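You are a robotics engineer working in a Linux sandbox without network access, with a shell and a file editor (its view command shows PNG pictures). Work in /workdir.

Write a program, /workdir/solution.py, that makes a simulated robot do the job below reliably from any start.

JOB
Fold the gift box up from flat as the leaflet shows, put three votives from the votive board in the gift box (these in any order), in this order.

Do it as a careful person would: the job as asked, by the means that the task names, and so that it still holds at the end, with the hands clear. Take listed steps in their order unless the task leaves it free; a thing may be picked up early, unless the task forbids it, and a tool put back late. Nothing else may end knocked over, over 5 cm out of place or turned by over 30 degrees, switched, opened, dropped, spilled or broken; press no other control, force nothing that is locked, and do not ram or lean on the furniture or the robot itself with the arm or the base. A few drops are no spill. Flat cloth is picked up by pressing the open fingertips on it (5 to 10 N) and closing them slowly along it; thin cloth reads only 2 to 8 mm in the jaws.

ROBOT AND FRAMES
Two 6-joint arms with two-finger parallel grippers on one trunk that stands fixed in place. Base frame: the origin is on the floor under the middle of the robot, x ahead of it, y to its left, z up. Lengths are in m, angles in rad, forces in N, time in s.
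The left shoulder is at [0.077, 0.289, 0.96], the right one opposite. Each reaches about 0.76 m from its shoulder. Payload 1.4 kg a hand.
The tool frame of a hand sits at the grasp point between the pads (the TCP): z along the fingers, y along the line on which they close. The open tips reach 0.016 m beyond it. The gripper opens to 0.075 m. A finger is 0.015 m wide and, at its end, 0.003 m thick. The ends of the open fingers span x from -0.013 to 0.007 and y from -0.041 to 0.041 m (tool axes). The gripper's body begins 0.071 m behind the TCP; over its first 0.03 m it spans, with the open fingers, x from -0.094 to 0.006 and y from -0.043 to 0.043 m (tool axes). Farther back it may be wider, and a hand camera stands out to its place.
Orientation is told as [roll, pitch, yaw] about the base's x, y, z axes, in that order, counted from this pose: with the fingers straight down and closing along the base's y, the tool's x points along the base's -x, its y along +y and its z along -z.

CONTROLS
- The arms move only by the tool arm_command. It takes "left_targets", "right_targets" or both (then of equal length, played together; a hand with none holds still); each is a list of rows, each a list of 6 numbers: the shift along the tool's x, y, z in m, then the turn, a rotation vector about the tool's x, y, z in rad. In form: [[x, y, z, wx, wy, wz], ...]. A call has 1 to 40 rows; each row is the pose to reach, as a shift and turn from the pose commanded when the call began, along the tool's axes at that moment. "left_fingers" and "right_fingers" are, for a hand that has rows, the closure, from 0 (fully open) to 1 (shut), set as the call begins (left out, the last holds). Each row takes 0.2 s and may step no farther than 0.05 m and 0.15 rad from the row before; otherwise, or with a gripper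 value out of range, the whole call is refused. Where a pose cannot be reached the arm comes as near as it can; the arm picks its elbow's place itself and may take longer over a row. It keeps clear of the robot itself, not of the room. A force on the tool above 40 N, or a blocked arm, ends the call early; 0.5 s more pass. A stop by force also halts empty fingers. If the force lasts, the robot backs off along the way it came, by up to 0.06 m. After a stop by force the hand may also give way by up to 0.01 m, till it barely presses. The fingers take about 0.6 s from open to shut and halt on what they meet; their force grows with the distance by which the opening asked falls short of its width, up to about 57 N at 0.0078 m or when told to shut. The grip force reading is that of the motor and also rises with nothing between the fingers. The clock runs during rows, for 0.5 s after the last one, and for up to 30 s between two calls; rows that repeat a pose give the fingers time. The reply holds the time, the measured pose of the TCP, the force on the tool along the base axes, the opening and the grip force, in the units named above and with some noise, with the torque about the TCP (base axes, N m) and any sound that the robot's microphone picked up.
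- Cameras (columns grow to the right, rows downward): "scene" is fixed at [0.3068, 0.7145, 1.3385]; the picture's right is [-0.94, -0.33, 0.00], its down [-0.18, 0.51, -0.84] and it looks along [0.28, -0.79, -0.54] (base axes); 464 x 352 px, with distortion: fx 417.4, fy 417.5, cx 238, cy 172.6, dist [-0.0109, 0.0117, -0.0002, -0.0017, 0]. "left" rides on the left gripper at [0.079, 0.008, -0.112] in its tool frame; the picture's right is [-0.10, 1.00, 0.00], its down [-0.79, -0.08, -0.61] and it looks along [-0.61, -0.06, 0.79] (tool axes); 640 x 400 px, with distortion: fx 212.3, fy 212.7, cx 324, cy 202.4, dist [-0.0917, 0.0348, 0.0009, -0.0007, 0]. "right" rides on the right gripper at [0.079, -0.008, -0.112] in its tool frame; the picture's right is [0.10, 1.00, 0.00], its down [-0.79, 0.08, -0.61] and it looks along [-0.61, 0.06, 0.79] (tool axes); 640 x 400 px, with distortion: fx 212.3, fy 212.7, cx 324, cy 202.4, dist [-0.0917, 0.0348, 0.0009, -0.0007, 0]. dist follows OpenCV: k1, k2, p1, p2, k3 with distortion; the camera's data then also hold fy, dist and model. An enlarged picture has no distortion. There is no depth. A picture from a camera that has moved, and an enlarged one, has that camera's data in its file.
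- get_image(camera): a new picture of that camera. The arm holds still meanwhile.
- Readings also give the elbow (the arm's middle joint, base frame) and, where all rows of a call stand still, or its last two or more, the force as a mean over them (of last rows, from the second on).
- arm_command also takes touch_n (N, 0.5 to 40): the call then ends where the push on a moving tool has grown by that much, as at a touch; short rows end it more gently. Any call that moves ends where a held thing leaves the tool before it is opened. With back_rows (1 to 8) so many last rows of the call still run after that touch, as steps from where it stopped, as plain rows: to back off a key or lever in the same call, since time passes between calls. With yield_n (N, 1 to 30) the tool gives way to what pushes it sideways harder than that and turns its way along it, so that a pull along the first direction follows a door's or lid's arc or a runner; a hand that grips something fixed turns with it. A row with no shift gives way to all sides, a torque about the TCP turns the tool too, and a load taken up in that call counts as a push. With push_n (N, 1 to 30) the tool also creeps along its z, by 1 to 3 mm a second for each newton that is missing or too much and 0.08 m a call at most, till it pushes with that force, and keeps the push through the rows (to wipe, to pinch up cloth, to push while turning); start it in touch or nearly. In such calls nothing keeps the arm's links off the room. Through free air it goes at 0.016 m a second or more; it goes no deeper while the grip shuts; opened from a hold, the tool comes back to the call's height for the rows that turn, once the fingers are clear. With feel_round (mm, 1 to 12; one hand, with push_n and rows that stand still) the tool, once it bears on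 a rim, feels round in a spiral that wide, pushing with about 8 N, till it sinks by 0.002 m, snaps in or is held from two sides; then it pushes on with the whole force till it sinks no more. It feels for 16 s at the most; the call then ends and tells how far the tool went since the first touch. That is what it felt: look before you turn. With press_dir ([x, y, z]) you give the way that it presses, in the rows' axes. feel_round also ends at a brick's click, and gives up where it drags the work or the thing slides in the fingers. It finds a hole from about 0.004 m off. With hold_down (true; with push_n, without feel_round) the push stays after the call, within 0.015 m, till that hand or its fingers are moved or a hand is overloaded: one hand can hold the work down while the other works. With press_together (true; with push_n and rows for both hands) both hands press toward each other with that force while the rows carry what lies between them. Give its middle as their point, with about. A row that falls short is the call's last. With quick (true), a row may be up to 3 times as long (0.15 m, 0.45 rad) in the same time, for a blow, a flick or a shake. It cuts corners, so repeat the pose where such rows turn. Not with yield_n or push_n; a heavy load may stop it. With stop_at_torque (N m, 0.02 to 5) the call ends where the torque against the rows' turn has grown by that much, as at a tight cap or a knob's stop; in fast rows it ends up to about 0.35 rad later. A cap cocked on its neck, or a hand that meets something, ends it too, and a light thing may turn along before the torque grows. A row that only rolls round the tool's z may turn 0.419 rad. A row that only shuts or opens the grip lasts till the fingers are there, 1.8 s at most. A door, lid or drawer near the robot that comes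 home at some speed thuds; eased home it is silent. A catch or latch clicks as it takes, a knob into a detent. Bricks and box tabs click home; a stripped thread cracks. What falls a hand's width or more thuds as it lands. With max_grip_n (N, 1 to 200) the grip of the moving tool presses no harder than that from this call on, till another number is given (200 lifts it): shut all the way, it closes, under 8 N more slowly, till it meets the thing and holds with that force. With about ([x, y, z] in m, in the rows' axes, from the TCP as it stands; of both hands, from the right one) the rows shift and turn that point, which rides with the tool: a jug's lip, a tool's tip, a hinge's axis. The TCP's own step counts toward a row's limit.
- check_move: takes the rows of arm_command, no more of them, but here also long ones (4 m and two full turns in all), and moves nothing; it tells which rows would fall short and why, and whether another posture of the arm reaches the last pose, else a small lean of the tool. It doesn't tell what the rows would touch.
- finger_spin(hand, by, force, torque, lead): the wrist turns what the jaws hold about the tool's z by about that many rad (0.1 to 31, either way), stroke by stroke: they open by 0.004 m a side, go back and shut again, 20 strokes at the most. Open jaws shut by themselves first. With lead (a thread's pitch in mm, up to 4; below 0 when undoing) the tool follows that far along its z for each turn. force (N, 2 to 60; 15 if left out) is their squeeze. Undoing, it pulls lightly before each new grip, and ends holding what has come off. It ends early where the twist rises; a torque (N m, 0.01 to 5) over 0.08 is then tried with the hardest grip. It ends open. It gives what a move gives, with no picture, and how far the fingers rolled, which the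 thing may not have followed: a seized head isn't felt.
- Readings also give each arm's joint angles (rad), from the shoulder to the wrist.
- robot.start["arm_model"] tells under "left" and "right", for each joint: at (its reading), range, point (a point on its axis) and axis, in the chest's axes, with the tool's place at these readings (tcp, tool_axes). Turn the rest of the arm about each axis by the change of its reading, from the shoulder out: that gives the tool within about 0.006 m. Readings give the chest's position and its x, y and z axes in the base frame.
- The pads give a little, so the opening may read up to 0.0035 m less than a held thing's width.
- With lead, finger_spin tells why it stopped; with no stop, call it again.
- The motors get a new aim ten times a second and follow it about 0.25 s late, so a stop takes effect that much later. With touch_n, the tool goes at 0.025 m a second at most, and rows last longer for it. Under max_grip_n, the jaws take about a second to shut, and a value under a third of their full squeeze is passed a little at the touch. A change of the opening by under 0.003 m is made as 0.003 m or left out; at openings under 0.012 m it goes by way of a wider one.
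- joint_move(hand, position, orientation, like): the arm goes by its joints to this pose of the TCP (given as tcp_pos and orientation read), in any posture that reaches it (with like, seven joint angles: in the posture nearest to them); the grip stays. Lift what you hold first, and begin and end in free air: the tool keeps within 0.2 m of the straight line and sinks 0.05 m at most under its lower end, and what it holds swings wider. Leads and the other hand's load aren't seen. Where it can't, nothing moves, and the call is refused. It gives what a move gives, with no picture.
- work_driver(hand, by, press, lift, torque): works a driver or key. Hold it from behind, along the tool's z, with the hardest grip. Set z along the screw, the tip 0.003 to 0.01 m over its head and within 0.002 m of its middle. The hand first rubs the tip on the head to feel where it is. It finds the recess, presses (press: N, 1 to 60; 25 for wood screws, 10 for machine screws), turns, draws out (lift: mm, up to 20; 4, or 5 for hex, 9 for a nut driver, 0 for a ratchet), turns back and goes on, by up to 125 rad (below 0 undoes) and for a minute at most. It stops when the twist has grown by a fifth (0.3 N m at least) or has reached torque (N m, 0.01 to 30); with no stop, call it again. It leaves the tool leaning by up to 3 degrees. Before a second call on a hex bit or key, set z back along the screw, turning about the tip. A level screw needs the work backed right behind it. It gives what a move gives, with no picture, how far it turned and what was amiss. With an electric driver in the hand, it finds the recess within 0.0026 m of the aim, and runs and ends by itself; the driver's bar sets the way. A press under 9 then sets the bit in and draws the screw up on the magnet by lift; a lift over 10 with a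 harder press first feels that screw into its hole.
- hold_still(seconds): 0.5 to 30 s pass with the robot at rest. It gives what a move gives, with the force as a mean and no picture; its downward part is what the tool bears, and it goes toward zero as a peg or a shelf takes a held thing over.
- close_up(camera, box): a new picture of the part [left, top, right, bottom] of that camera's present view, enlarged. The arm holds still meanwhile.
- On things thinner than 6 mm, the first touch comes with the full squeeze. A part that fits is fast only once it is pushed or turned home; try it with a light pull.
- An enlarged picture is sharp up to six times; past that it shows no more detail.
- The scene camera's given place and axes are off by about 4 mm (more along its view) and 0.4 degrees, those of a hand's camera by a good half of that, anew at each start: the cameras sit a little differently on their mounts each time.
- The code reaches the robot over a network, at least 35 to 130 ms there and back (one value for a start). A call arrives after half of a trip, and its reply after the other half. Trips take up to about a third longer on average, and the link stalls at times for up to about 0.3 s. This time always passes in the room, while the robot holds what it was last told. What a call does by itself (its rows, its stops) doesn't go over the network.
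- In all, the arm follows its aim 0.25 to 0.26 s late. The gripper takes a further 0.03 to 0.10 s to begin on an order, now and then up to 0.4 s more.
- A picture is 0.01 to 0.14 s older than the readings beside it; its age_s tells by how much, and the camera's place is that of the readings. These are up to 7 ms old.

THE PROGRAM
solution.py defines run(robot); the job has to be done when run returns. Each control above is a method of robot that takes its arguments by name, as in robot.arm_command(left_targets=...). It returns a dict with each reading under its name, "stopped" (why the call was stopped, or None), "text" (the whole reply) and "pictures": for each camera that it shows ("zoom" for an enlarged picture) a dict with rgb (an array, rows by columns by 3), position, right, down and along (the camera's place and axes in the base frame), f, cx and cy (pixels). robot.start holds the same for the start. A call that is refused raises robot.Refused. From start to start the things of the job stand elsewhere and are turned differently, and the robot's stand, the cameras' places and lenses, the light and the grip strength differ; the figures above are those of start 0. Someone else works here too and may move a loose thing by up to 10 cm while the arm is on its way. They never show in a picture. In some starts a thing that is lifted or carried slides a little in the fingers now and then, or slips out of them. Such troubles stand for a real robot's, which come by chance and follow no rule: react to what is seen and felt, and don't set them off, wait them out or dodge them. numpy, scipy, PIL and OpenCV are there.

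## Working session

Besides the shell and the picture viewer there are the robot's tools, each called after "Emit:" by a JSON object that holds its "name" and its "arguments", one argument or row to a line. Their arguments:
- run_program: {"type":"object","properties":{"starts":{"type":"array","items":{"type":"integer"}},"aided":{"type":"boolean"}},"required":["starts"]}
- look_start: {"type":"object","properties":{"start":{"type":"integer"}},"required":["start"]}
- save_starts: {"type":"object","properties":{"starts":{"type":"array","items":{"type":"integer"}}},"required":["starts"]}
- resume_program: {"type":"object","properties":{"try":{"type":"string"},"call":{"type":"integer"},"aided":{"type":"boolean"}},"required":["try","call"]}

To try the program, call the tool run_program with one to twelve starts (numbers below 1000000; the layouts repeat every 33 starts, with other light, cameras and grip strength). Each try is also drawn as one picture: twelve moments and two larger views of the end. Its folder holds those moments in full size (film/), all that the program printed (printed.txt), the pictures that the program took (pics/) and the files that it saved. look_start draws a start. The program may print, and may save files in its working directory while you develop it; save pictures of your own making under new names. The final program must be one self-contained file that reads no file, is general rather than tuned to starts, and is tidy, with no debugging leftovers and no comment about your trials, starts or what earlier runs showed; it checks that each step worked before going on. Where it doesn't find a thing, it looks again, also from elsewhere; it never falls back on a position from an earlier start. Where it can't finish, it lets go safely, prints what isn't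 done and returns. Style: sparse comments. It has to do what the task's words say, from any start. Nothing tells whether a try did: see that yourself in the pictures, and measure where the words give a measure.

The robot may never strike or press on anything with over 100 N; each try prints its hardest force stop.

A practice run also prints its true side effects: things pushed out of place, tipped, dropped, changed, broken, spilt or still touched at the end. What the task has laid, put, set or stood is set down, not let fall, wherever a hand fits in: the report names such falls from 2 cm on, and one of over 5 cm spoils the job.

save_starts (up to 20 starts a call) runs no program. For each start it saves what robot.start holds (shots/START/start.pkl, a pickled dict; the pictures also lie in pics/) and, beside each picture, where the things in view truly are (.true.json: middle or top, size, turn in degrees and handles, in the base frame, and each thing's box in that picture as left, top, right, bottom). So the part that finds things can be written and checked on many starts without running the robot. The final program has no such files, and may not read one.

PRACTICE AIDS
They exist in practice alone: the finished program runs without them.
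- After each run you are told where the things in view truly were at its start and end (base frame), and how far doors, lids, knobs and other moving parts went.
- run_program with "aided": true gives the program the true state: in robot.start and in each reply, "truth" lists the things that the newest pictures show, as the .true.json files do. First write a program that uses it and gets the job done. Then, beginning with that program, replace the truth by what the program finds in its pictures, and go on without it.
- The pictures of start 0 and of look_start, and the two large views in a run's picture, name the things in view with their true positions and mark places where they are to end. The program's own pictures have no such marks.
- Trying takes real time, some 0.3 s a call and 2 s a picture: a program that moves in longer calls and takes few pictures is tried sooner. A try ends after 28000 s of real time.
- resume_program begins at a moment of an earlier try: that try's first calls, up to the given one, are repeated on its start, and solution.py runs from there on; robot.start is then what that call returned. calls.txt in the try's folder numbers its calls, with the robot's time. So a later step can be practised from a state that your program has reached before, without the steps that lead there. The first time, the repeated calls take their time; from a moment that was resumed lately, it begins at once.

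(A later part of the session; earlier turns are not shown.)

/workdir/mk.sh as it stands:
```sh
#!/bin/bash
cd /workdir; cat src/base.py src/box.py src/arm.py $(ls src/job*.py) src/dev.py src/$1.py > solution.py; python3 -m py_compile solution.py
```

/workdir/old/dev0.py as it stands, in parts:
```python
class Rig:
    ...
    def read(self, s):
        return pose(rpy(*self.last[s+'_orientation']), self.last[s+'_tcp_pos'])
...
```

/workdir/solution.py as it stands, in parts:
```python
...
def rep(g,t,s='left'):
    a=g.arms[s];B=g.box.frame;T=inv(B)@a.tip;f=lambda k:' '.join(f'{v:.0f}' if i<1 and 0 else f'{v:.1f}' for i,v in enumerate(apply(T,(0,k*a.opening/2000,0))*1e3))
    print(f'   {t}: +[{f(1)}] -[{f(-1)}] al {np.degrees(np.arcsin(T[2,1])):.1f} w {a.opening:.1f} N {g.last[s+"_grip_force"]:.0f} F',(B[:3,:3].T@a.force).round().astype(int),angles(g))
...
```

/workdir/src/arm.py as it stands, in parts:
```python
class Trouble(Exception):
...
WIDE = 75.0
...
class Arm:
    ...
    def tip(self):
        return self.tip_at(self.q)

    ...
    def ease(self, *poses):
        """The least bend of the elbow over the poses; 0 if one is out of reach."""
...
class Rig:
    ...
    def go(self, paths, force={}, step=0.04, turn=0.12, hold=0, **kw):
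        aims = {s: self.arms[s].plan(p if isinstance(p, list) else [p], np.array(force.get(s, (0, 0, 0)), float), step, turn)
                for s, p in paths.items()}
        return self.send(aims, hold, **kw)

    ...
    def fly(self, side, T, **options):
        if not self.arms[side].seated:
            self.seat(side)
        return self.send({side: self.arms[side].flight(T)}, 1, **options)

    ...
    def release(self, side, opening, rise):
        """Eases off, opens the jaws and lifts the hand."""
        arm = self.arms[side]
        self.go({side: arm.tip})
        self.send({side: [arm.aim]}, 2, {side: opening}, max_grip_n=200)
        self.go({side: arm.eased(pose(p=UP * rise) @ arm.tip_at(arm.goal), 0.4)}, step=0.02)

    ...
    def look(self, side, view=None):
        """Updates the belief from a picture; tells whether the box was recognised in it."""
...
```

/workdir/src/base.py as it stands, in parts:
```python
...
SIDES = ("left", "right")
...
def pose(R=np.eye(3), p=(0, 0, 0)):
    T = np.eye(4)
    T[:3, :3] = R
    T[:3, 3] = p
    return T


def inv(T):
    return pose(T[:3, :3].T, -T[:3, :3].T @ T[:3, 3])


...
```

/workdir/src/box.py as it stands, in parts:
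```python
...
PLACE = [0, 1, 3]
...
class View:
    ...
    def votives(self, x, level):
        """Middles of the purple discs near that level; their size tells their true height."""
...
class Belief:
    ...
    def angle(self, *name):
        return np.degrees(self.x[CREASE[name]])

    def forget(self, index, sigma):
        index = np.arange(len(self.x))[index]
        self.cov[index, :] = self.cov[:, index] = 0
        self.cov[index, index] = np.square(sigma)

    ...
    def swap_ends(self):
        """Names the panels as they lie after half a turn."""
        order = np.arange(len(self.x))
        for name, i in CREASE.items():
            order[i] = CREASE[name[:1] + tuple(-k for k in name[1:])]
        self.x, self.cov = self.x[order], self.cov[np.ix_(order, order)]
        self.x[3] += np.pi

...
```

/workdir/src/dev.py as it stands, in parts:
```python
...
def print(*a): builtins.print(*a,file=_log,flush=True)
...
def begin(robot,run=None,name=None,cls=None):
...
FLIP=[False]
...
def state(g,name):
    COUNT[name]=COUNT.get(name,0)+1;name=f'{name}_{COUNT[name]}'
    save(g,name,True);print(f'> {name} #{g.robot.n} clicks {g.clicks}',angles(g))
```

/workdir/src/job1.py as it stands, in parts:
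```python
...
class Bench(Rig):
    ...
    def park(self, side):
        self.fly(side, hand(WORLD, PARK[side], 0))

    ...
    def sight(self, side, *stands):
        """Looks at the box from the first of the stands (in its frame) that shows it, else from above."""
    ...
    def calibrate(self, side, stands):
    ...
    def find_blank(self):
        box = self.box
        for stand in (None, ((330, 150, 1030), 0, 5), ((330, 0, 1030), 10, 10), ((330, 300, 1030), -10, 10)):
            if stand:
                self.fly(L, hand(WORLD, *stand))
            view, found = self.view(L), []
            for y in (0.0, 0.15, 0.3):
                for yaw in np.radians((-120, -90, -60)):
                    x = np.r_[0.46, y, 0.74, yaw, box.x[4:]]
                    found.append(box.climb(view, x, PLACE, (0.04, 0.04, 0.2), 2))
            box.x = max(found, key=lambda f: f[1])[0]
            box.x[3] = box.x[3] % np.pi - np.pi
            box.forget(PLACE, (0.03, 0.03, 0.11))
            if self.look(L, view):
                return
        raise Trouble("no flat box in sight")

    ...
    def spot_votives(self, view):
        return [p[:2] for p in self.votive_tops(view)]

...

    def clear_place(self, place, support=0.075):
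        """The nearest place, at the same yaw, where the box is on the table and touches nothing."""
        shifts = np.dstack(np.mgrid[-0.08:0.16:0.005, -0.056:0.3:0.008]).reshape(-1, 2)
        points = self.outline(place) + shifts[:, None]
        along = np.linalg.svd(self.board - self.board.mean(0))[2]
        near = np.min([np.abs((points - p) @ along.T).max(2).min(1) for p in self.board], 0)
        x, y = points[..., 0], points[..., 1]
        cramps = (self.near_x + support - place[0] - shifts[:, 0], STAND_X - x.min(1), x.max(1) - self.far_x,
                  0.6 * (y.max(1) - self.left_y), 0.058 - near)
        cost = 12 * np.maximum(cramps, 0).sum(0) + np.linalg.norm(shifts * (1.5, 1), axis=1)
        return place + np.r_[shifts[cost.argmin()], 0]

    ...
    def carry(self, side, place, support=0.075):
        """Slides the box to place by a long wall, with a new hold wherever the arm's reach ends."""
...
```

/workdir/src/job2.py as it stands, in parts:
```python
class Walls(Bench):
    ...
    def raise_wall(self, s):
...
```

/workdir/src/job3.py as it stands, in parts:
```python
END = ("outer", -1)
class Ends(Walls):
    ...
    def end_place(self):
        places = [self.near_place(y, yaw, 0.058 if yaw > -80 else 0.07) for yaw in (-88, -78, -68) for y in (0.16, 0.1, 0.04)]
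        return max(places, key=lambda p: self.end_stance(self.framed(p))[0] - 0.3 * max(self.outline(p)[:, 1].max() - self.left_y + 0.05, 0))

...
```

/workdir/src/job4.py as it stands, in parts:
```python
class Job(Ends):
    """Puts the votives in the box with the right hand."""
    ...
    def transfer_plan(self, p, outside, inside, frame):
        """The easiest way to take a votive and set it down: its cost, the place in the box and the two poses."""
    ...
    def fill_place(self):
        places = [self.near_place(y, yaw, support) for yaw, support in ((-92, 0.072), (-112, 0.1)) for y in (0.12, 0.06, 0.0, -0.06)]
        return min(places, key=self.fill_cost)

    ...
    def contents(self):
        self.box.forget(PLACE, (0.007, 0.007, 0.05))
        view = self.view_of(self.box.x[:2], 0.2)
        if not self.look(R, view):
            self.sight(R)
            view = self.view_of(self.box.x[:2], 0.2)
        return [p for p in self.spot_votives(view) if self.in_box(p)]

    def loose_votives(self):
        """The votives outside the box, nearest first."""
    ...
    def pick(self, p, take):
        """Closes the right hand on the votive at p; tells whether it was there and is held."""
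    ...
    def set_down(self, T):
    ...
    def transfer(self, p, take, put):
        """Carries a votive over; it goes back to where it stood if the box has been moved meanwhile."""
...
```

```bash
cd /workdir; cat src/job4.py src/dev.py src/main.py src/e1.py; cat sh.sh lg.sh last.sh; ls runs | tail -15
```

```text
class Job(Ends):
    """Puts the votives in the box with the right hand."""
    LIFT = pose(p=(0, 0, 0.07))

    def way_round(self, p, z, lean, opening, others, frame):
        """The right hand's pose round a votive at p that has the most room; None if there is none."""
        arm, found = self.arms[R], []
        for swing in (0, 15, -15, 30, -30, 45, -45, 60, -60):
            head = bearing(p - arm.chain.point[0, :2]) + swing
            T = hand(pose(p=np.r_[p, self.box.x[2] + z]), (0, 0, 0), head, lean) @ pose(p=(-0.002, 0, 0.002))
            found.append((min(self.room(T, opening, others, frame), 0.012), T))
        return next((T for room, T in sorted(found, key=lambda f: -f[0]) if room > 0.004 and arm.ease(T, self.LIFT @ T) > 0.55), None)

    def free_slot(self, frame, inside, spacing):
        """The farthest place in the box that keeps that far from the votives in it."""
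        slots = apply(frame, [(u / 1000, v / 1000, 0) for v in (0, 15, -15, 25, -25) for u in range(-62, 67, 2)])[:, :2]
        gaps = np.min([np.full(len(slots), spacing)] + [np.linalg.norm(slots - p, axis=1) for p in inside], 0)
        return slots[gaps.argmax()]

    def transfer_plan(self, p, outside, inside, frame):
        """The easiest way to take a votive and set it down: its cost, the place in the box and the two poses."""
        for spacing in (0.056, 0.051):
            slot = self.free_slot(frame, inside, spacing)
            for z in (0.018, 0.028):
                for lean in (12, 22, 30, 36, 42, 47, 52):
                    take = self.way_round(p, BOARD_HEIGHT + z, lean, 70, outside + inside, frame)
                    put = None if take is None else self.way_round(slot, 2 * HALF + z, lean, 58, outside + inside, frame)
                    if put is not None:
                        return lean + 1000 * z - 4000 * spacing, slot, take, put
        return 500, slot, None, None

    def by_reach(self, votives):
        return sorted(votives, key=lambda p: np.linalg.norm(p - self.arms[R].chain.point[0, :2]))

    def fill_cost(self, place):
        frame, outside, inside, cost = self.framed(place), self.by_reach(self.board), [], 0
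        while outside:
            plan = self.transfer_plan(outside.pop(0), outside, inside, frame)
            cost, inside = cost + plan[0], inside + [plan[1]]
        return cost

    def fill_place(self):
        places = [self.near_place(y, yaw, support) for yaw, support in ((-92, 0.072), (-112, 0.1)) for y in (0.12, 0.06, 0.0, -0.06)]
        return min(places, key=self.fill_cost)

    def view_of(self, p, distance):
        """The right hand points at a place on the table from that distance and takes a picture."""
        arm, target = self.arms[R], pose(p=np.r_[p, self.box.x[2] + 0.04])
        stands = [hand(target, (0, 0, 0), bearing(p - arm.chain.point[0, :2]), lean) @ pose(p=(0, 0, -distance)) for lean in range(5, 60, 10)]
        self.fly(R, next((T for T in stands if arm.ease(T) > 0.7), stands[-1]), fingers={R: WIDE}, max_grip_n=200)
        return self.view(R)

    def in_box(self, p):
        return (np.abs(apply(inv(self.box.frame), np.r_[p, 0])[:2]) < (0.085, 0.045)).all()

    def contents(self):
        self.box.forget(PLACE, (0.007, 0.007, 0.05))
        view = self.view_of(self.box.x[:2], 0.2)
        if not self.look(R, view):
            self.sight(R)
            view = self.view_of(self.box.x[:2], 0.2)
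        return [p for p in self.spot_votives(view) if self.in_box(p)]

    def loose_votives(self):
        """The votives outside the box, nearest first."""
        middle = self.board.mean(0)
        for p in (middle, self.box.x[:2], middle - (0.05, 0.15), middle + (0.1, 0.1), middle + (-0.12, 0.1)):
            found = [p for p in self.spot_votives(self.view_of(p, 0.22)) if not self.in_box(p)]
            if found:
                return self.by_reach(found)
        raise Trouble("a votive is not to be seen")

    def pick(self, p, take):
        """Closes the right hand on the votive at p; tells whether it was there and is held."""
        arm = self.arms[R]
        top = np.r_[p, self.box.x[2] + BOARD_HEIGHT + VOTIVE_HEIGHT]; print('stance',np.degrees(np.arccos(-take[2,2])).round(),(take[2,3]-top[2]).round(3))  #DEV
        for back, slack in ((0.07, 0.02), (0, 0.015)):
            self.fly(R, pose(p=UP * 0.05) @ take @ pose(p=(0, 0, -back)), fingers={R: WIDE}, max_grip_n=200)
            seen = [q for q in self.votive_tops(self.view(R)) if np.linalg.norm((q - top)[:2]) < slack]
            if not seen:
                return False
            take, top = pose(p=seen[0] - top) @ take, seen[0]
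        self.go({R: take}, step=0.012, fingers={R: 70})
        self.settle(R, 0.002, 3); rep(self,'round',R)  #DEV
        if arm.tip[2, 3] < take[2, 3] + 0.008 and 40 < self.grip(R, 25, 48) < 50:
            self.taken_at = take; rep(self,'gripped',R)  #DEV
            return True
        self.release(R, WIDE, 0.06)
        return False

    def set_down(self, T):
        arm = self.arms[R]
        for path in ([self.LIFT @ T], [pose(p=UP * 0.012) @ T]):
            if arm.opening > 40:
                self.go({R: path}, step=0.015)
                self.settle(R, 0.002, 3); rep(self,'moved',R)  #DEV
        if arm.opening > 40:
            self.go({R: T}, {R: -2.5 * UP}, step=0.004); rep(self,'put',R)  #DEV
        self.taken_at = None
        self.release(R, 58, 0.06)

    def transfer(self, p, take, put):
        """Carries a votive over; it goes back to where it stood if the box has been moved meanwhile."""
        box, before = self.box, self.box.frame
        if self.pick(p, take):
            self.go({R: [self.LIFT @ self.taken_at, self.LIFT @ put]}, step=0.025)
            box.forget(PLACE, (0.01, 0.01, 0.04))
            there = self.look(R) and np.linalg.norm((box.frame - before)[:3, 3]) < 0.025
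            put = box.frame @ inv(before) @ put
            self.set_down(put if there and self.arms[R].ease(put, self.LIFT @ put) else self.taken_at)

    def next_move(self, inside):
        """The next votive from outside; if there is no room for it, the first one inside that can move up."""
        frame = self.box.frame
        p, *outside = self.loose_votives()
        _, _, take, put = self.transfer_plan(p, outside, inside, frame)
        if take is not None:
            return p, take, put
        inside = self.by_reach(inside)[::-1]
        for i, q in enumerate(inside):
            _, slot, take, put = self.transfer_plan(q, inside[i + 1:], inside[:i], frame)
            if take is not None and np.linalg.norm(slot - q) > 0.007:
                return q, take, put
        raise Trouble("a votive is out of reach")

    def fill(self):
        self.carry(R, self.fill_place(), 0.06)
        for _ in range(10):
            inside = self.contents(); state(self,'fill')  #DEV
            if len(inside) >= 3:
                return
            self.transfer(*self.next_move(inside))
        raise Trouble("the votives are not all in the box")

np.set_printoptions(suppress=True,linewidth=200)
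import builtins,os,pickle,glob
_log=open('log.txt','w')
def print(*a): builtins.print(*a,file=_log,flush=True)
def tbox(g):
    b=[t for t in g.truth if t['name']=='gift box'][0]
    y=b['yaw'] if b['yaw']<0 else b['yaw']-180
    return pose(rot([0,0,np.radians(y)]),[b['centre'][0],b['centre'][1],0.74])
HIDE=set();PREC=[0]
def angles(g):
    if not hasattr(g,'truth'): return ''
    d={''.join(w[0] for w in t['name'].split()[2:]):t['now'] for t in g.truth if 'now' in t}
    b=[t for t in g.truth if t['name']=='gift box']
    return ' '.join(f'{k}={v:.{PREC[0]}f}' for k,v in sorted(d.items()) if abs(v)>0.9 and k not in HIDE)+(f" box {b[0]['centre'][0]:.3f} {b[0]['centre'][1]:.3f} {b[0]['yaw']:.0f}"+(f" t{b[0]['tilt']}" if b[0]['tilt'] else '') if b else '')
def tang(g,name):
    t=[t['now'] for t in g.truth if t['name']=='gift box '+name]
    return t[0] if t else np.nan
def short(k): return k[0][0]+''.join('-+'[i>0] for i in k[1:])
def overlay(view,x,k=1):
    im=cv2.resize(view.cam.rgb[:,:,::-1],None,fx=k,fy=k,interpolation=cv2.INTER_CUBIC)
    fr=inv(view.place(x)[0])@panel_frames(x)
    for T,(_,_,_,o) in zip(fr,PANELS.values()):
        P=np.vstack([np.linspace(a,b,8) for a,b in zip(o,np.roll(o,-1,0))]);q=apply(T,P)
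        if q[:,2].min()>.02: cv2.polylines(im,[np.round(((view.cam.pixels(q)+.5)*k-.5)*8).astype(np.int32)],True,(0,255,255),1,cv2.LINE_AA,3)
    for h in view.edges(x,3)[3]: cv2.circle(im,tuple(int(v) for v in np.round((h+.5)*k-.5)),1,(0,0,255),-1)
    return im
QUIET=[False];MUTE=set()
def dev_look(g,view,x,count):
    n=g.robot.n;cv2.imwrite(f'fit_{n:04d}'+'x'*(count<0)+'.jpg',overlay(view,x))
    sg=np.sqrt(np.diag(g.box.cov))
    if not QUIET[0]: print(f'  look#{n}',view.arm.side[0],count,f's{view.stray(x):.2f} {x[0]:.3f} {x[1]:.3f} {x[2]:.3f} {np.degrees(x[3]):.1f}',' '.join(f'{short(k)}={np.degrees(x[i]):.0f}'+(f'~{np.degrees(sg[i]):.0f}' if sg[i]>.035 else '') for k,i in CREASE.items() if abs(x[i])>.02),'| T',angles(g))
def zoom(g,p,half=60):
    cam=g.scene
    x,y=cam.project(np.array(p))
    half=half*cam.f[0]/417/np.linalg.norm(cam.T[:3,3]-p)*0.9
    w,h=half,half*0.76
    x=np.clip(x,w,cam.w-w-1);y=np.clip(y,h,cam.h-h-1)
    g.note(g.robot.close_up(camera='scene',box=[int(x-w),int(y-h),int(x+w),int(y+h)]))
def tips(g,s,w=100):
    g.note(g.robot.close_up(camera=s,box=[320-w,int(185-w*.62),320+w,int(185+w*.62)]))
def rep(g,t,s='left'):
    a=g.arms[s];B=g.box.frame;T=inv(B)@a.tip;f=lambda k:' '.join(f'{v:.0f}' if i<1 and 0 else f'{v:.1f}' for i,v in enumerate(apply(T,(0,k*a.opening/2000,0))*1e3))
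    print(f'   {t}: +[{f(1)}] -[{f(-1)}] al {np.degrees(np.arcsin(T[2,1])):.1f} w {a.opening:.1f} N {g.last[s+"_grip_force"]:.0f} F',(B[:3,:3].T@a.force).round().astype(int),angles(g))
class Counted:
    def __init__(s,robot,n=0): s._r=robot;s.n=n;s.start=robot.start;s.Refused=robot.Refused
    def __getattr__(s,k):
        f=getattr(s._r,k)
        def call(*a,**kw):
            s.n+=1;return f(*a,**kw)
        return call
KEEP=('offset','aim','sent','goal','way','seated')
def save(g,name,quiet=False):
    extra={k:v for k,v in g.__dict__.items() if not callable(v) and k not in('robot','arms','box','last','scene','truth','left','right')}
    pickle.dump(dict(start=g.robot.start,n=g.robot.n,arms={s:{k:getattr(a,k) for k in KEEP} for s,a in g.arms.items()},extra=extra,box=g.box.__dict__),open(f'ck_{name}.pkl','wb'))
    if not quiet: print('CHECK',name,'call',g.robot.n)
def begin(robot,run=None,name=None,cls=None):
    robot=Counted(robot);cls=cls or globals().get('Job',Rig)
    if run is None:
        g=cls(robot);g.scene=Cam(robot.start['pictures']['scene']);return g
    d=pickle.load(open(glob.glob(f'/workdir/runs/{run}*/ck_{name}.pkl')[0],'rb'))
    now=robot.start;robot.start=d['start'];robot.n=d['n']
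    g=cls(robot);g.note(now);g.scene=Cam(robot.start['pictures']['scene']);g.box.__dict__.update(d['box']);g.__dict__.update(d['extra'])
    for s,a in g.arms.items(): a.__dict__.update(d['arms'][s])
    return g
def tname(k):
    lr=lambda e:'left' if e<0 else 'right';fb=lambda s:'front' if s<0 else 'back'
    if k[0]=='wall': return fb(k[1])+' wall'
    if k[0]=='ear': return f'{lr(k[2])} {fb(k[1])} ear'
    return lr(k[1])+{'outer':' outer wall','top':' wall top','inner':' inner wall'}[k[0]]
FLIP=[False]
def sync(g,spread=2):
    g.note(g.robot.get_image(camera='scene'))
    for k in CREASE:
        t=tang(g,tname((k[0],)+tuple(-i for i in k[1:]) if FLIP[0] else k))
        if t==t: g.box.expect(k,t,spread)

def dev_votives(g,found):
    T=np.array([t['centre'] for t in getattr(g,'truth',[]) if t['name']=='votive']).reshape(-1,3)+(0,0,.023)
    print('  votives',' '.join(str((p[:2]*1e3).round().astype(int))+(str(((p-T[np.linalg.norm(T-p,axis=1).argmin()])*1e3).round().astype(int)) if len(T) else '') for p in found))
COUNT={}
def state(g,name):
    COUNT[name]=COUNT.get(name,0)+1;name=f'{name}_{COUNT[name]}'
    save(g,name,True);print(f'> {name} #{g.robot.n} clicks {g.clicks}',angles(g))
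def run(robot):
    g=begin(robot)
    try:
        g.seat(L);g.survey();state(g,'survey')
        g.raise_wall(-1);g.raise_wall(1)
        g.close_end()
        g.box.swap_ends();FLIP[0]=True
        g.close_end()
        g.fill();g.park(R);print('> DONE')
    except Exception:
        import traceback;print(traceback.format_exc()[-900:])
def run(robot):
    g=begin(robot,'082_start9','fill_3');FLIP[0]=True;self=g;box=g.box
    try:
        for _ in range(10):
            inside = self.contents(); state(self,'fill')  #DEV
            if len(inside) >= 3: break
            self.transfer(*self.next_move(inside))
        g.park(R);print('> DONE')
    except Exception:
        import traceback;print(traceback.format_exc()[-900:])
#!/bin/bash
# sh.sh run [exclude-regex] [width]: log with settled angles hidden
cd /workdir; for d in runs/$1*; do echo "== $d"; grep -vE "${2:-^NONE}" $d/log.txt | sed -E 's/ (l|r)(fe|be|ow|wt|iw)=(8[6-9]|9[0-2])//g; s/ (b|f)w=(8[6-9]|9[0-2])//g; s/ (e|o|t|i|w)[-+]+=(8[5-9]|9[0-4])(~[0-9])?//g' | cut -c1-${3:-170}; done
#!/bin/bash
# lg.sh [run-glob] [regex]  : state lines, texts, errors by default
cd /workdir; for d in $(ls -d runs/${1:-$(ls runs|tail -1)}*); do echo "== $d"; grep -E "${2:-^>|TEXT|Trouble|Error|line [0-9]|votives|^carry|stance}" $d/log.txt | sed -E 's/ (r|l)(b|f)e=-[0-9]+//g' | cut -c1-${3:-190}; done
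#!/bin/bash
# last.sh [pattern] [cols] [scale] [n]   pattern: fit | zoom | left | right | none
cd /workdir; d=$(ls -d runs/* | tail -1); echo $d; cat $d/log.txt; tail -5 $d/printed.txt
if [ "$1" = fit ]; then fs=$(ls $d/fit_*.jpg 2>/dev/null | tail -${4:-16}); else fs=$(ls $d/pics/*${1:-zoom}.png 2>/dev/null | tail -${4:-16}); fi
[ -n "$fs" ] && python3 montage.py v/a.png ${2:-4} ${3:-0.8} $fs; true
072_start12
073_start12
074_start12
075_start12
076_start12
076_start28
076_start3
076_start9
077_start12
078_start9
079_start9
080_start9
081_start9
082_start9
083_start9
```

```bash
cd /workdir; ls src/job*.py; mv src/job.py old/job_old.py; ./mk.sh main; cat vt2.py | head -50; ls runs/083_start9 runs/083_start9/pics | tail -60; ./sh.sh 083 | tail -30
```

```text
src/job.py
src/job1.py
src/job2.py
src/job3.py
src/job4.py
import json,sys
exec(''.join(open(f'src/{f}.py').read() for f in('base','box')))
class A: q=np.zeros(6);side='right'
def load(path):
    d=json.load(open(path+'.json'));d['rgb']=cv2.imread(path+'.png')[:,:,::-1]
    v=View(Cam(d),A);v.place=lambda x:(v.cam.T,None,None);return v
if __name__=='__main__':
    ims=[]
    for n in (619,621,628,651):
        v=load(f'runs/079_start9/pics/{n}_right');f=v.votives(None,.793);print(n,np.round(f,3))
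        im=np.clip(v.purple*400,0,255).astype(np.uint8);im=cv2.cvtColor(im,cv2.COLOR_GRAY2BGR)
        for p in f:
            a=np.linspace(0,6.3,30);c=v.cam.project(np.c_[p[0]+.023*np.cos(a),p[1]+.023*np.sin(a),a*0+.793])
            cv2.polylines(im,[c.round().astype(np.int32)],True,(0,0,255))
        ims.append(cv2.resize(im[:180,200:440],None,fx=2,fy=2))
    cv2.imwrite('v/a.png',np.vstack([np.hstack(ims[:2]),np.hstack(ims[2:])]))
log.txt
pics
printed.txt
solution.py

runs/083_start9/pics:
608_right.json
608_right.png
610_right.json
610_right.png
613_right.json
613_right.png
615_right.json
615_right.png
617_right.json
617_right.png
623_right.json
623_right.png
637_right.json
637_right.png
639_right.json
639_right.png
641_right.json
641_right.png
643_right.json
643_right.png
649_right.json
649_right.png
660_right.json
660_right.png
662_right.json
662_right.png
664_right.json
664_right.png
666_right.json
666_right.png
671_right.json
671_right.png
678_right.json
678_right.png
680_right.json
680_right.png
682_right.json
682_right.png
684_right.json
684_right.png
689_right.json
689_right.png
703_right.json
703_right.png
705_right.json
705_right.png
707_right.json
707_right.png
709_right.json
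709_right.png
712_right.json
712_right.png
714_right.json
714_right.png
> fill_4 #615 clicks 2 box 0.480 0.060 86
  votives [474 118][-3 -5  5] [472  29][-2 -1  5] [ 610 -264][8 9 1]
stance 52.0 -0.018
  votives [ 622 -262][20 11 -6]
  votives [ 620 -258][18 15 -2]
   round: +[279.6 148.3 28.9] -[348.9 155.8 28.8] al 0.1 w 69.7 N 0 F [ 0 -1  1] box 0.480 0.060 86
   gripped: +[290.8 150.5 29.6] -[335.7 155.3 29.7] al -0.1 w 45.2 N 22 F [1 0 3] box 0.480 0.060 86
  look#626 r 70 s0.00 0.486 0.071 0.744 -93.0 | T box 0.480 0.060 86
   moved: +[-24.8 -7.4 99.7] -[-11.6 35.8 99.5] al 0.3 w 45.2 N 22 F [ 3 -3  0] box 0.480 0.060 86
   moved: +[-24.3 -7.8 38.6] -[-11.2 35.5 38.3] al 0.3 w 45.2 N 22 F [ 0  0 -2] box 0.480 0.060 86
   put: +[-21.0 -9.2 30.3] -[-7.9 34.1 30.2] al 0.2 w 45.2 N 22 F [ 2 -2  5] box 0.480 0.060 86
  look#640 r 220 s0.05 0.485 0.066 0.744 -92.4 | T box 0.480 0.060 86
  votives [478 130][2 5 5] [492  73][4 5 4]
> fill_5 #640 clicks 2 box 0.480 0.060 86
  votives [472 120][-4 -5  5] [484  65][-4 -3  5] [462  -9][-10 -32   5]
  votives [475 129][-1  4  5] [489  72][1 4 4]
  votives 
  votives [486  71][-2  3  5]
  votives [472 123][-4 -2  5] [485  67][-3 -1  5]
Traceback (most recent call last):
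  File "solution.py", line 1734, in run
    self.transfer(*self.next_move(inside))
                   ~~~~~~~~~~~~~~^^^^^^^^
  File "solution.py", line 1625, in next_move
    p, *outside = self.loose_votives()
                  ~~~~~~~~~~~~~~~~~~^^
  File "solution.py", line 1581, in loose_votives
    raise Trouble("a votive is not to be seen")
<run_path>.Trouble: a votive is not to be seen
```

```bash
cd /workdir; python3 - <<'E'
import cv2,numpy as np
ims=[cv2.imread(f'runs/083_start9/pics/{n}_right.png') for n in (705,707,709,714)]
cv2.imwrite('v/a.png',np.vstack([np.hstack(ims[:2]),np.hstack(ims[2:])]))
E
ls runs/083_start9; grep -n "" runs/083_start9/calls.txt | tail -12 | cut -c1-120
```

```text
calls.txt
ck_fill_1.pkl
ck_fill_2.pkl
ck_fill_3.pkl
ck_fill_4.pkl
ck_fill_5.pkl
film
film.png
fit_0550.jpg
fit_0562.jpg
fit_0576.jpg
fit_0587.jpg
fit_0598.jpg
fit_0609.jpg
fit_0615.jpg
fit_0626.jpg
fit_0640.jpg
log.txt
pics
printed.txt
solution.py
639:639 952.1 s arm_command
640:640 952.1 s get_image
641:641 955.4 s arm_command
642:642 955.5 s get_image
643:643 958.7 s arm_command
644:644 958.8 s get_image
645:645 963.5 s arm_command
646:646 963.5 s get_image
647:647 966.3 s arm_command
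648:648 966.4 s get_image
649:649 968.4 s arm_command
650:650 968.5 s get_image
```

View /workdir/v/a.png

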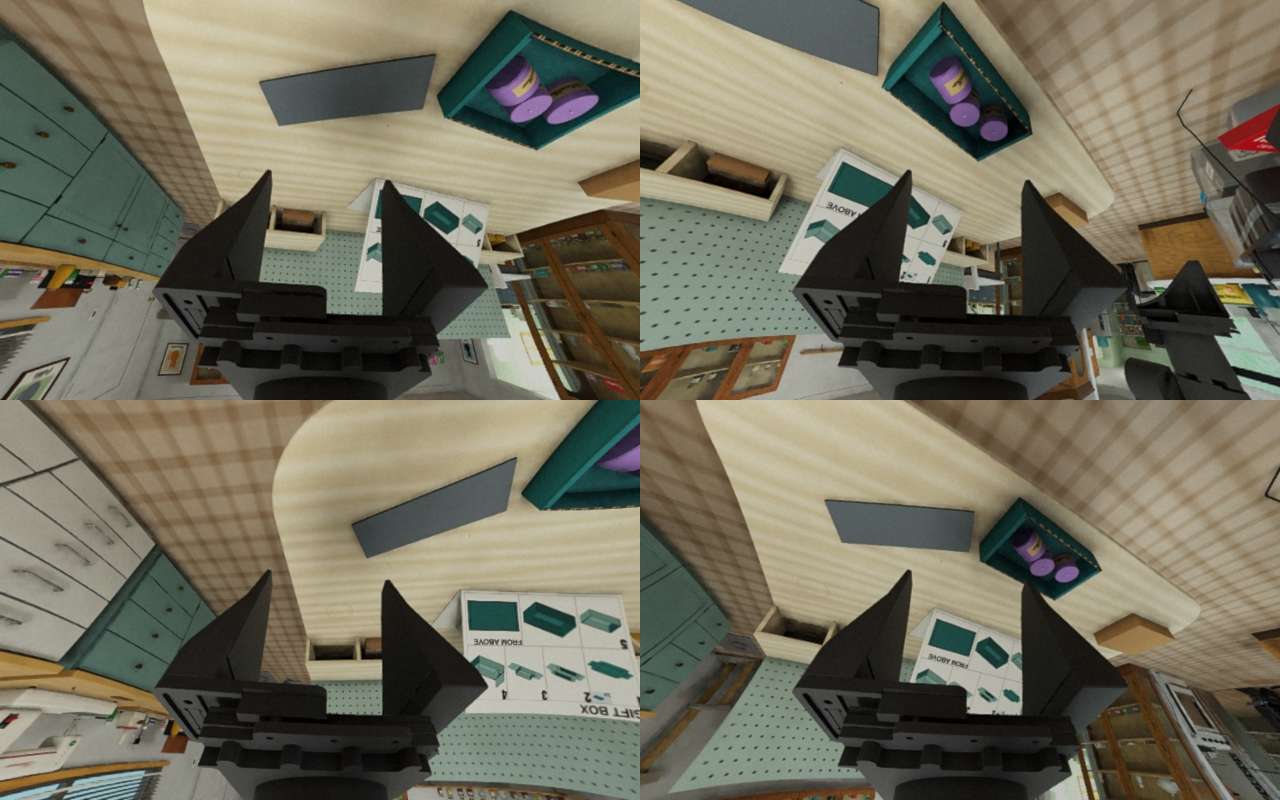

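```bash
cd /workdir; grep -h "TEXT" runs/083_start9/log.txt | sort | uniq -c | head; python3 - <<'E'
s=open('src/job4.py').read()
old=s[s.index("    def transfer(self, p, take, put):"):]
new='''    def transfer(self, p, take, put):
        """Carries a votive over; it goes back to where it stood if the box has been moved meanwhile."""
        box, before = self.box, self.box.frame
        if self.pick(p, take):
            if not self.go({R: [self.LIFT @ self.taken_at, self.LIFT @ put]}, step=0.025)["stopped"]:
                box.forget(PLACE, (0.006, 0.006, 0.04))
                there = self.look(R) and np.linalg.norm((box.frame - before)[:3, 3]) < 0.025
                put = box.frame @ inv(before) @ put
                if there and self.arms[R].ease(put, self.LIFT @ put):
                    return self.set_down(put)
            self.set_down(self.taken_at)

    def next_move(self, inside):
        """The next votive from outside, with its two poses, checked by a look from above its place in the box."""
        box = self.box
        p, *outside = self.loose_votives()
        for checked in (False, True):
            _, _, take, put = self.transfer_plan(p, outside, inside, box.frame)
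            if take is None:
                raise Trouble("a votive is out of reach")
            if checked:
                return p, take, put
            self.fly(R, self.LIFT @ put @ pose(p=(0, 0, -0.02)))
            view = self.view(R)
            box.forget(PLACE, (0.006, 0.006, 0.02))
            if self.look(R, view):
                seen = self.spot_votives(view)
                inside = [next((s for s in seen if np.linalg.norm(s - q) < 0.02), q) for q in inside]

    def fill(self):
        self.carry(R, self.fill_place(), 0.06)
        self.calibrate(R, (((70, -50, 190), 140, 20), ((90, -20, 110), 165, 45), ((30, -50, 105), 120, 35), ((-10, 0, 100), 175, 15)))
        for _ in range(8):
            inside = self.contents(); state(self,'fill')  #DEV
            if len(inside) >= 3:
                return
            self.transfer(*self.next_move(inside))
        raise Trouble("the votives are not all in the box")

    def let_go(self):
        """Sets down what is held and takes both hands away."""
        for side in SIDES:
            arm = self.arms[side]
            try:
                if side == R and self.taken_at is not None:
                    self.set_down(self.taken_at)
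                elif arm.tip[2, 3] < self.box.x[2] + 0.12:
                    self.release(side, min(arm.opening + 20, WIDE), 0.09)
                self.park(side)
            except (Trouble, self.robot.Refused) as why:
                print(f"The {side} hand could not be taken away: {why}")


def work(job):
    steps = [("finding the flat box and the votives", job.survey),
             ("raising the front wall", lambda: job.raise_wall(-1)),
             ("raising the back wall", lambda: job.raise_wall(1)),
             ("closing the first end", job.close_end),
             ("closing the second end", job.close_end),
             ("putting the votives in", job.fill)]
    for i, (name, step) in enumerate(steps):
        for attempt in range(3):
            try:
                if attempt and i:
                    job.find_again()
                step()
                break
            except (Trouble, job.robot.Refused) as why:
                print(f"Trouble in {name}: {why}")
                import traceback;print(traceback.format_exc()[-700:]);state(job,'trouble')  #DEV
                if attempt >= RETRIES[0]: return job.let_go()  #DEV
                job.let_go()
        else:
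            print("Not done: " + ", ".join(name for name, _ in steps[i:]))
            return
    job.let_go()
    print("The box is folded and holds three votives.")


def run(robot):
    work(Job(robot))
'''
s=s.replace(old,new)
s=s.replace("    LIFT = pose(p=(0, 0, 0.07))\n","    LIFT = pose(p=(0, 0, 0.075))\n    taken_at = None\n")
open('src/job4.py','w').write(s)

s=open('src/job3.py').read()
s=s.replace('''        box = self.box
        self.carry(L, self.end_place(), 0.06)
''','''        box = self.box
        if box.angle(*END) > 85 and box.angle("inner", -1) > 85:
            box.swap_ends(); FLIP[0] = not FLIP[0]  #DEV
        self.carry(L, self.end_place(), 0.06)
''')
open('src/job3.py','w').write(s)

s=open('src/job1.py').read()
s=s.replace('''    def clear_place(self''','''    def find_again(self):
        self.box.forget(PLACE, (0.03, 0.03, 0.2))
        self.sight(L)

    def clear_place(self''')
open('src/job1.py','w').write(s)
open('src/dev.py','a').write("RETRIES=[1]\n")
open('src/main.py','w').write('''def run(robot):
    try: work(begin(robot))
    except Exception:
        import traceback;print(traceback.format_exc()[-900:])
''')
E
grep -n "#DEV" src/*.py | grep -v "; rep(\|; state(" | cut -c1-170
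```

```text
      1   TEXT stopped in row 7 (right hand): the held thing left the tool; the commanded pose is now the measured one
src/arm.py:138:        if 'truth' in r: self.truth = r['truth']  #DEV
src/arm.py:164:            for line in r['text'].split('\n'):  #DEV
src/arm.py:165:                if not line.startswith(('left_','right_','time','chest','stops so')) and 'joints allow' not in line: print('  TEXT',line[:300])  #DEV
src/arm.py:231:            print('  moving',np.degrees(arm.q-before).round(2))  #DEV
src/arm.py:242:            dev_look(self, view, x, -count)  #DEV
src/arm.py:245:        dev_look(self, view, x, count)  #DEV
src/job1.py:84:        dev_votives(self, found)  #DEV
src/job1.py:192:            print('carry',s,hold[:3,3].round(3),hold[:3,2].round(2),count,len(route),np.round(route[count-1],3))  #DEV
src/job1.py:203:            rep(self,'carried',side)  #DEV
src/job2.py:141:            state(self, f'wall{s}')  #DEV
src/job3.py:32:        _, self.lean, (u, z, lean) = self.end_stance(box.frame); print('end stance',self.lean,u,z,lean)  #DEV
src/job3.py:107:            out += [s] * bool(max(covers) > covers[0] + 150); print('  ears',s,np.round(np.array(covers)-covers[0]))  #DEV
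src/job3.py:141:            print('  LOST HOLD',right.opening,right.tip[2,3]-self.held[2,3])  #DEV
src/job3.py:174:            rep(self,'squeezed')  #DEV
src/job3.py:207:            box.swap_ends(); FLIP[0] = not FLIP[0]  #DEV
src/job3.py:225:        state(self,'flap')  #DEV
src/job4.py:79:        top = np.r_[p, self.box.x[2] + BOARD_HEIGHT + VOTIVE_HEIGHT]; print('stance',np.degrees(np.arccos(-take[2,2])).round(),(take[2,3]-top[2]).round(3))
src/job4.py:174:                import traceback;print(traceback.format_exc()[-700:]);state(job,'trouble')  #DEV
src/job4.py:175:                if attempt >= RETRIES[0]: return job.let_go()  #DEV
```

```bash
cd /workdir; sed -i 's/if box.angle(\*END) > 85 and box.angle("inner", -1) > 85:/if box.angle("inner", -1) > 45:/' src/job3.py
cat > final.py <<'E'
import re,py_compile
out=[]
for f in 'base box arm job1 job2 job3 job4'.split():
    for line in open(f'src/{f}.py').read().split('\n'):
        if line.endswith('#DEV'):
            if '; ' not in line: continue
            line=line[:line.index('; ')]
        out.append(line)
text=re.sub(r'\n{4,}','\n\n\n','\n'.join(out)).rstrip()+'\n'
open('solution.py','w').write(text);py_compile.compile('solution.py',doraise=True)
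print(len(text.split('\n')),'lines',[w for w in ('DEV','rep(','state(','dev_','truth') if w in text])
E
python3 final.py; ./mk.sh main
```

```text
1446 lines []
```

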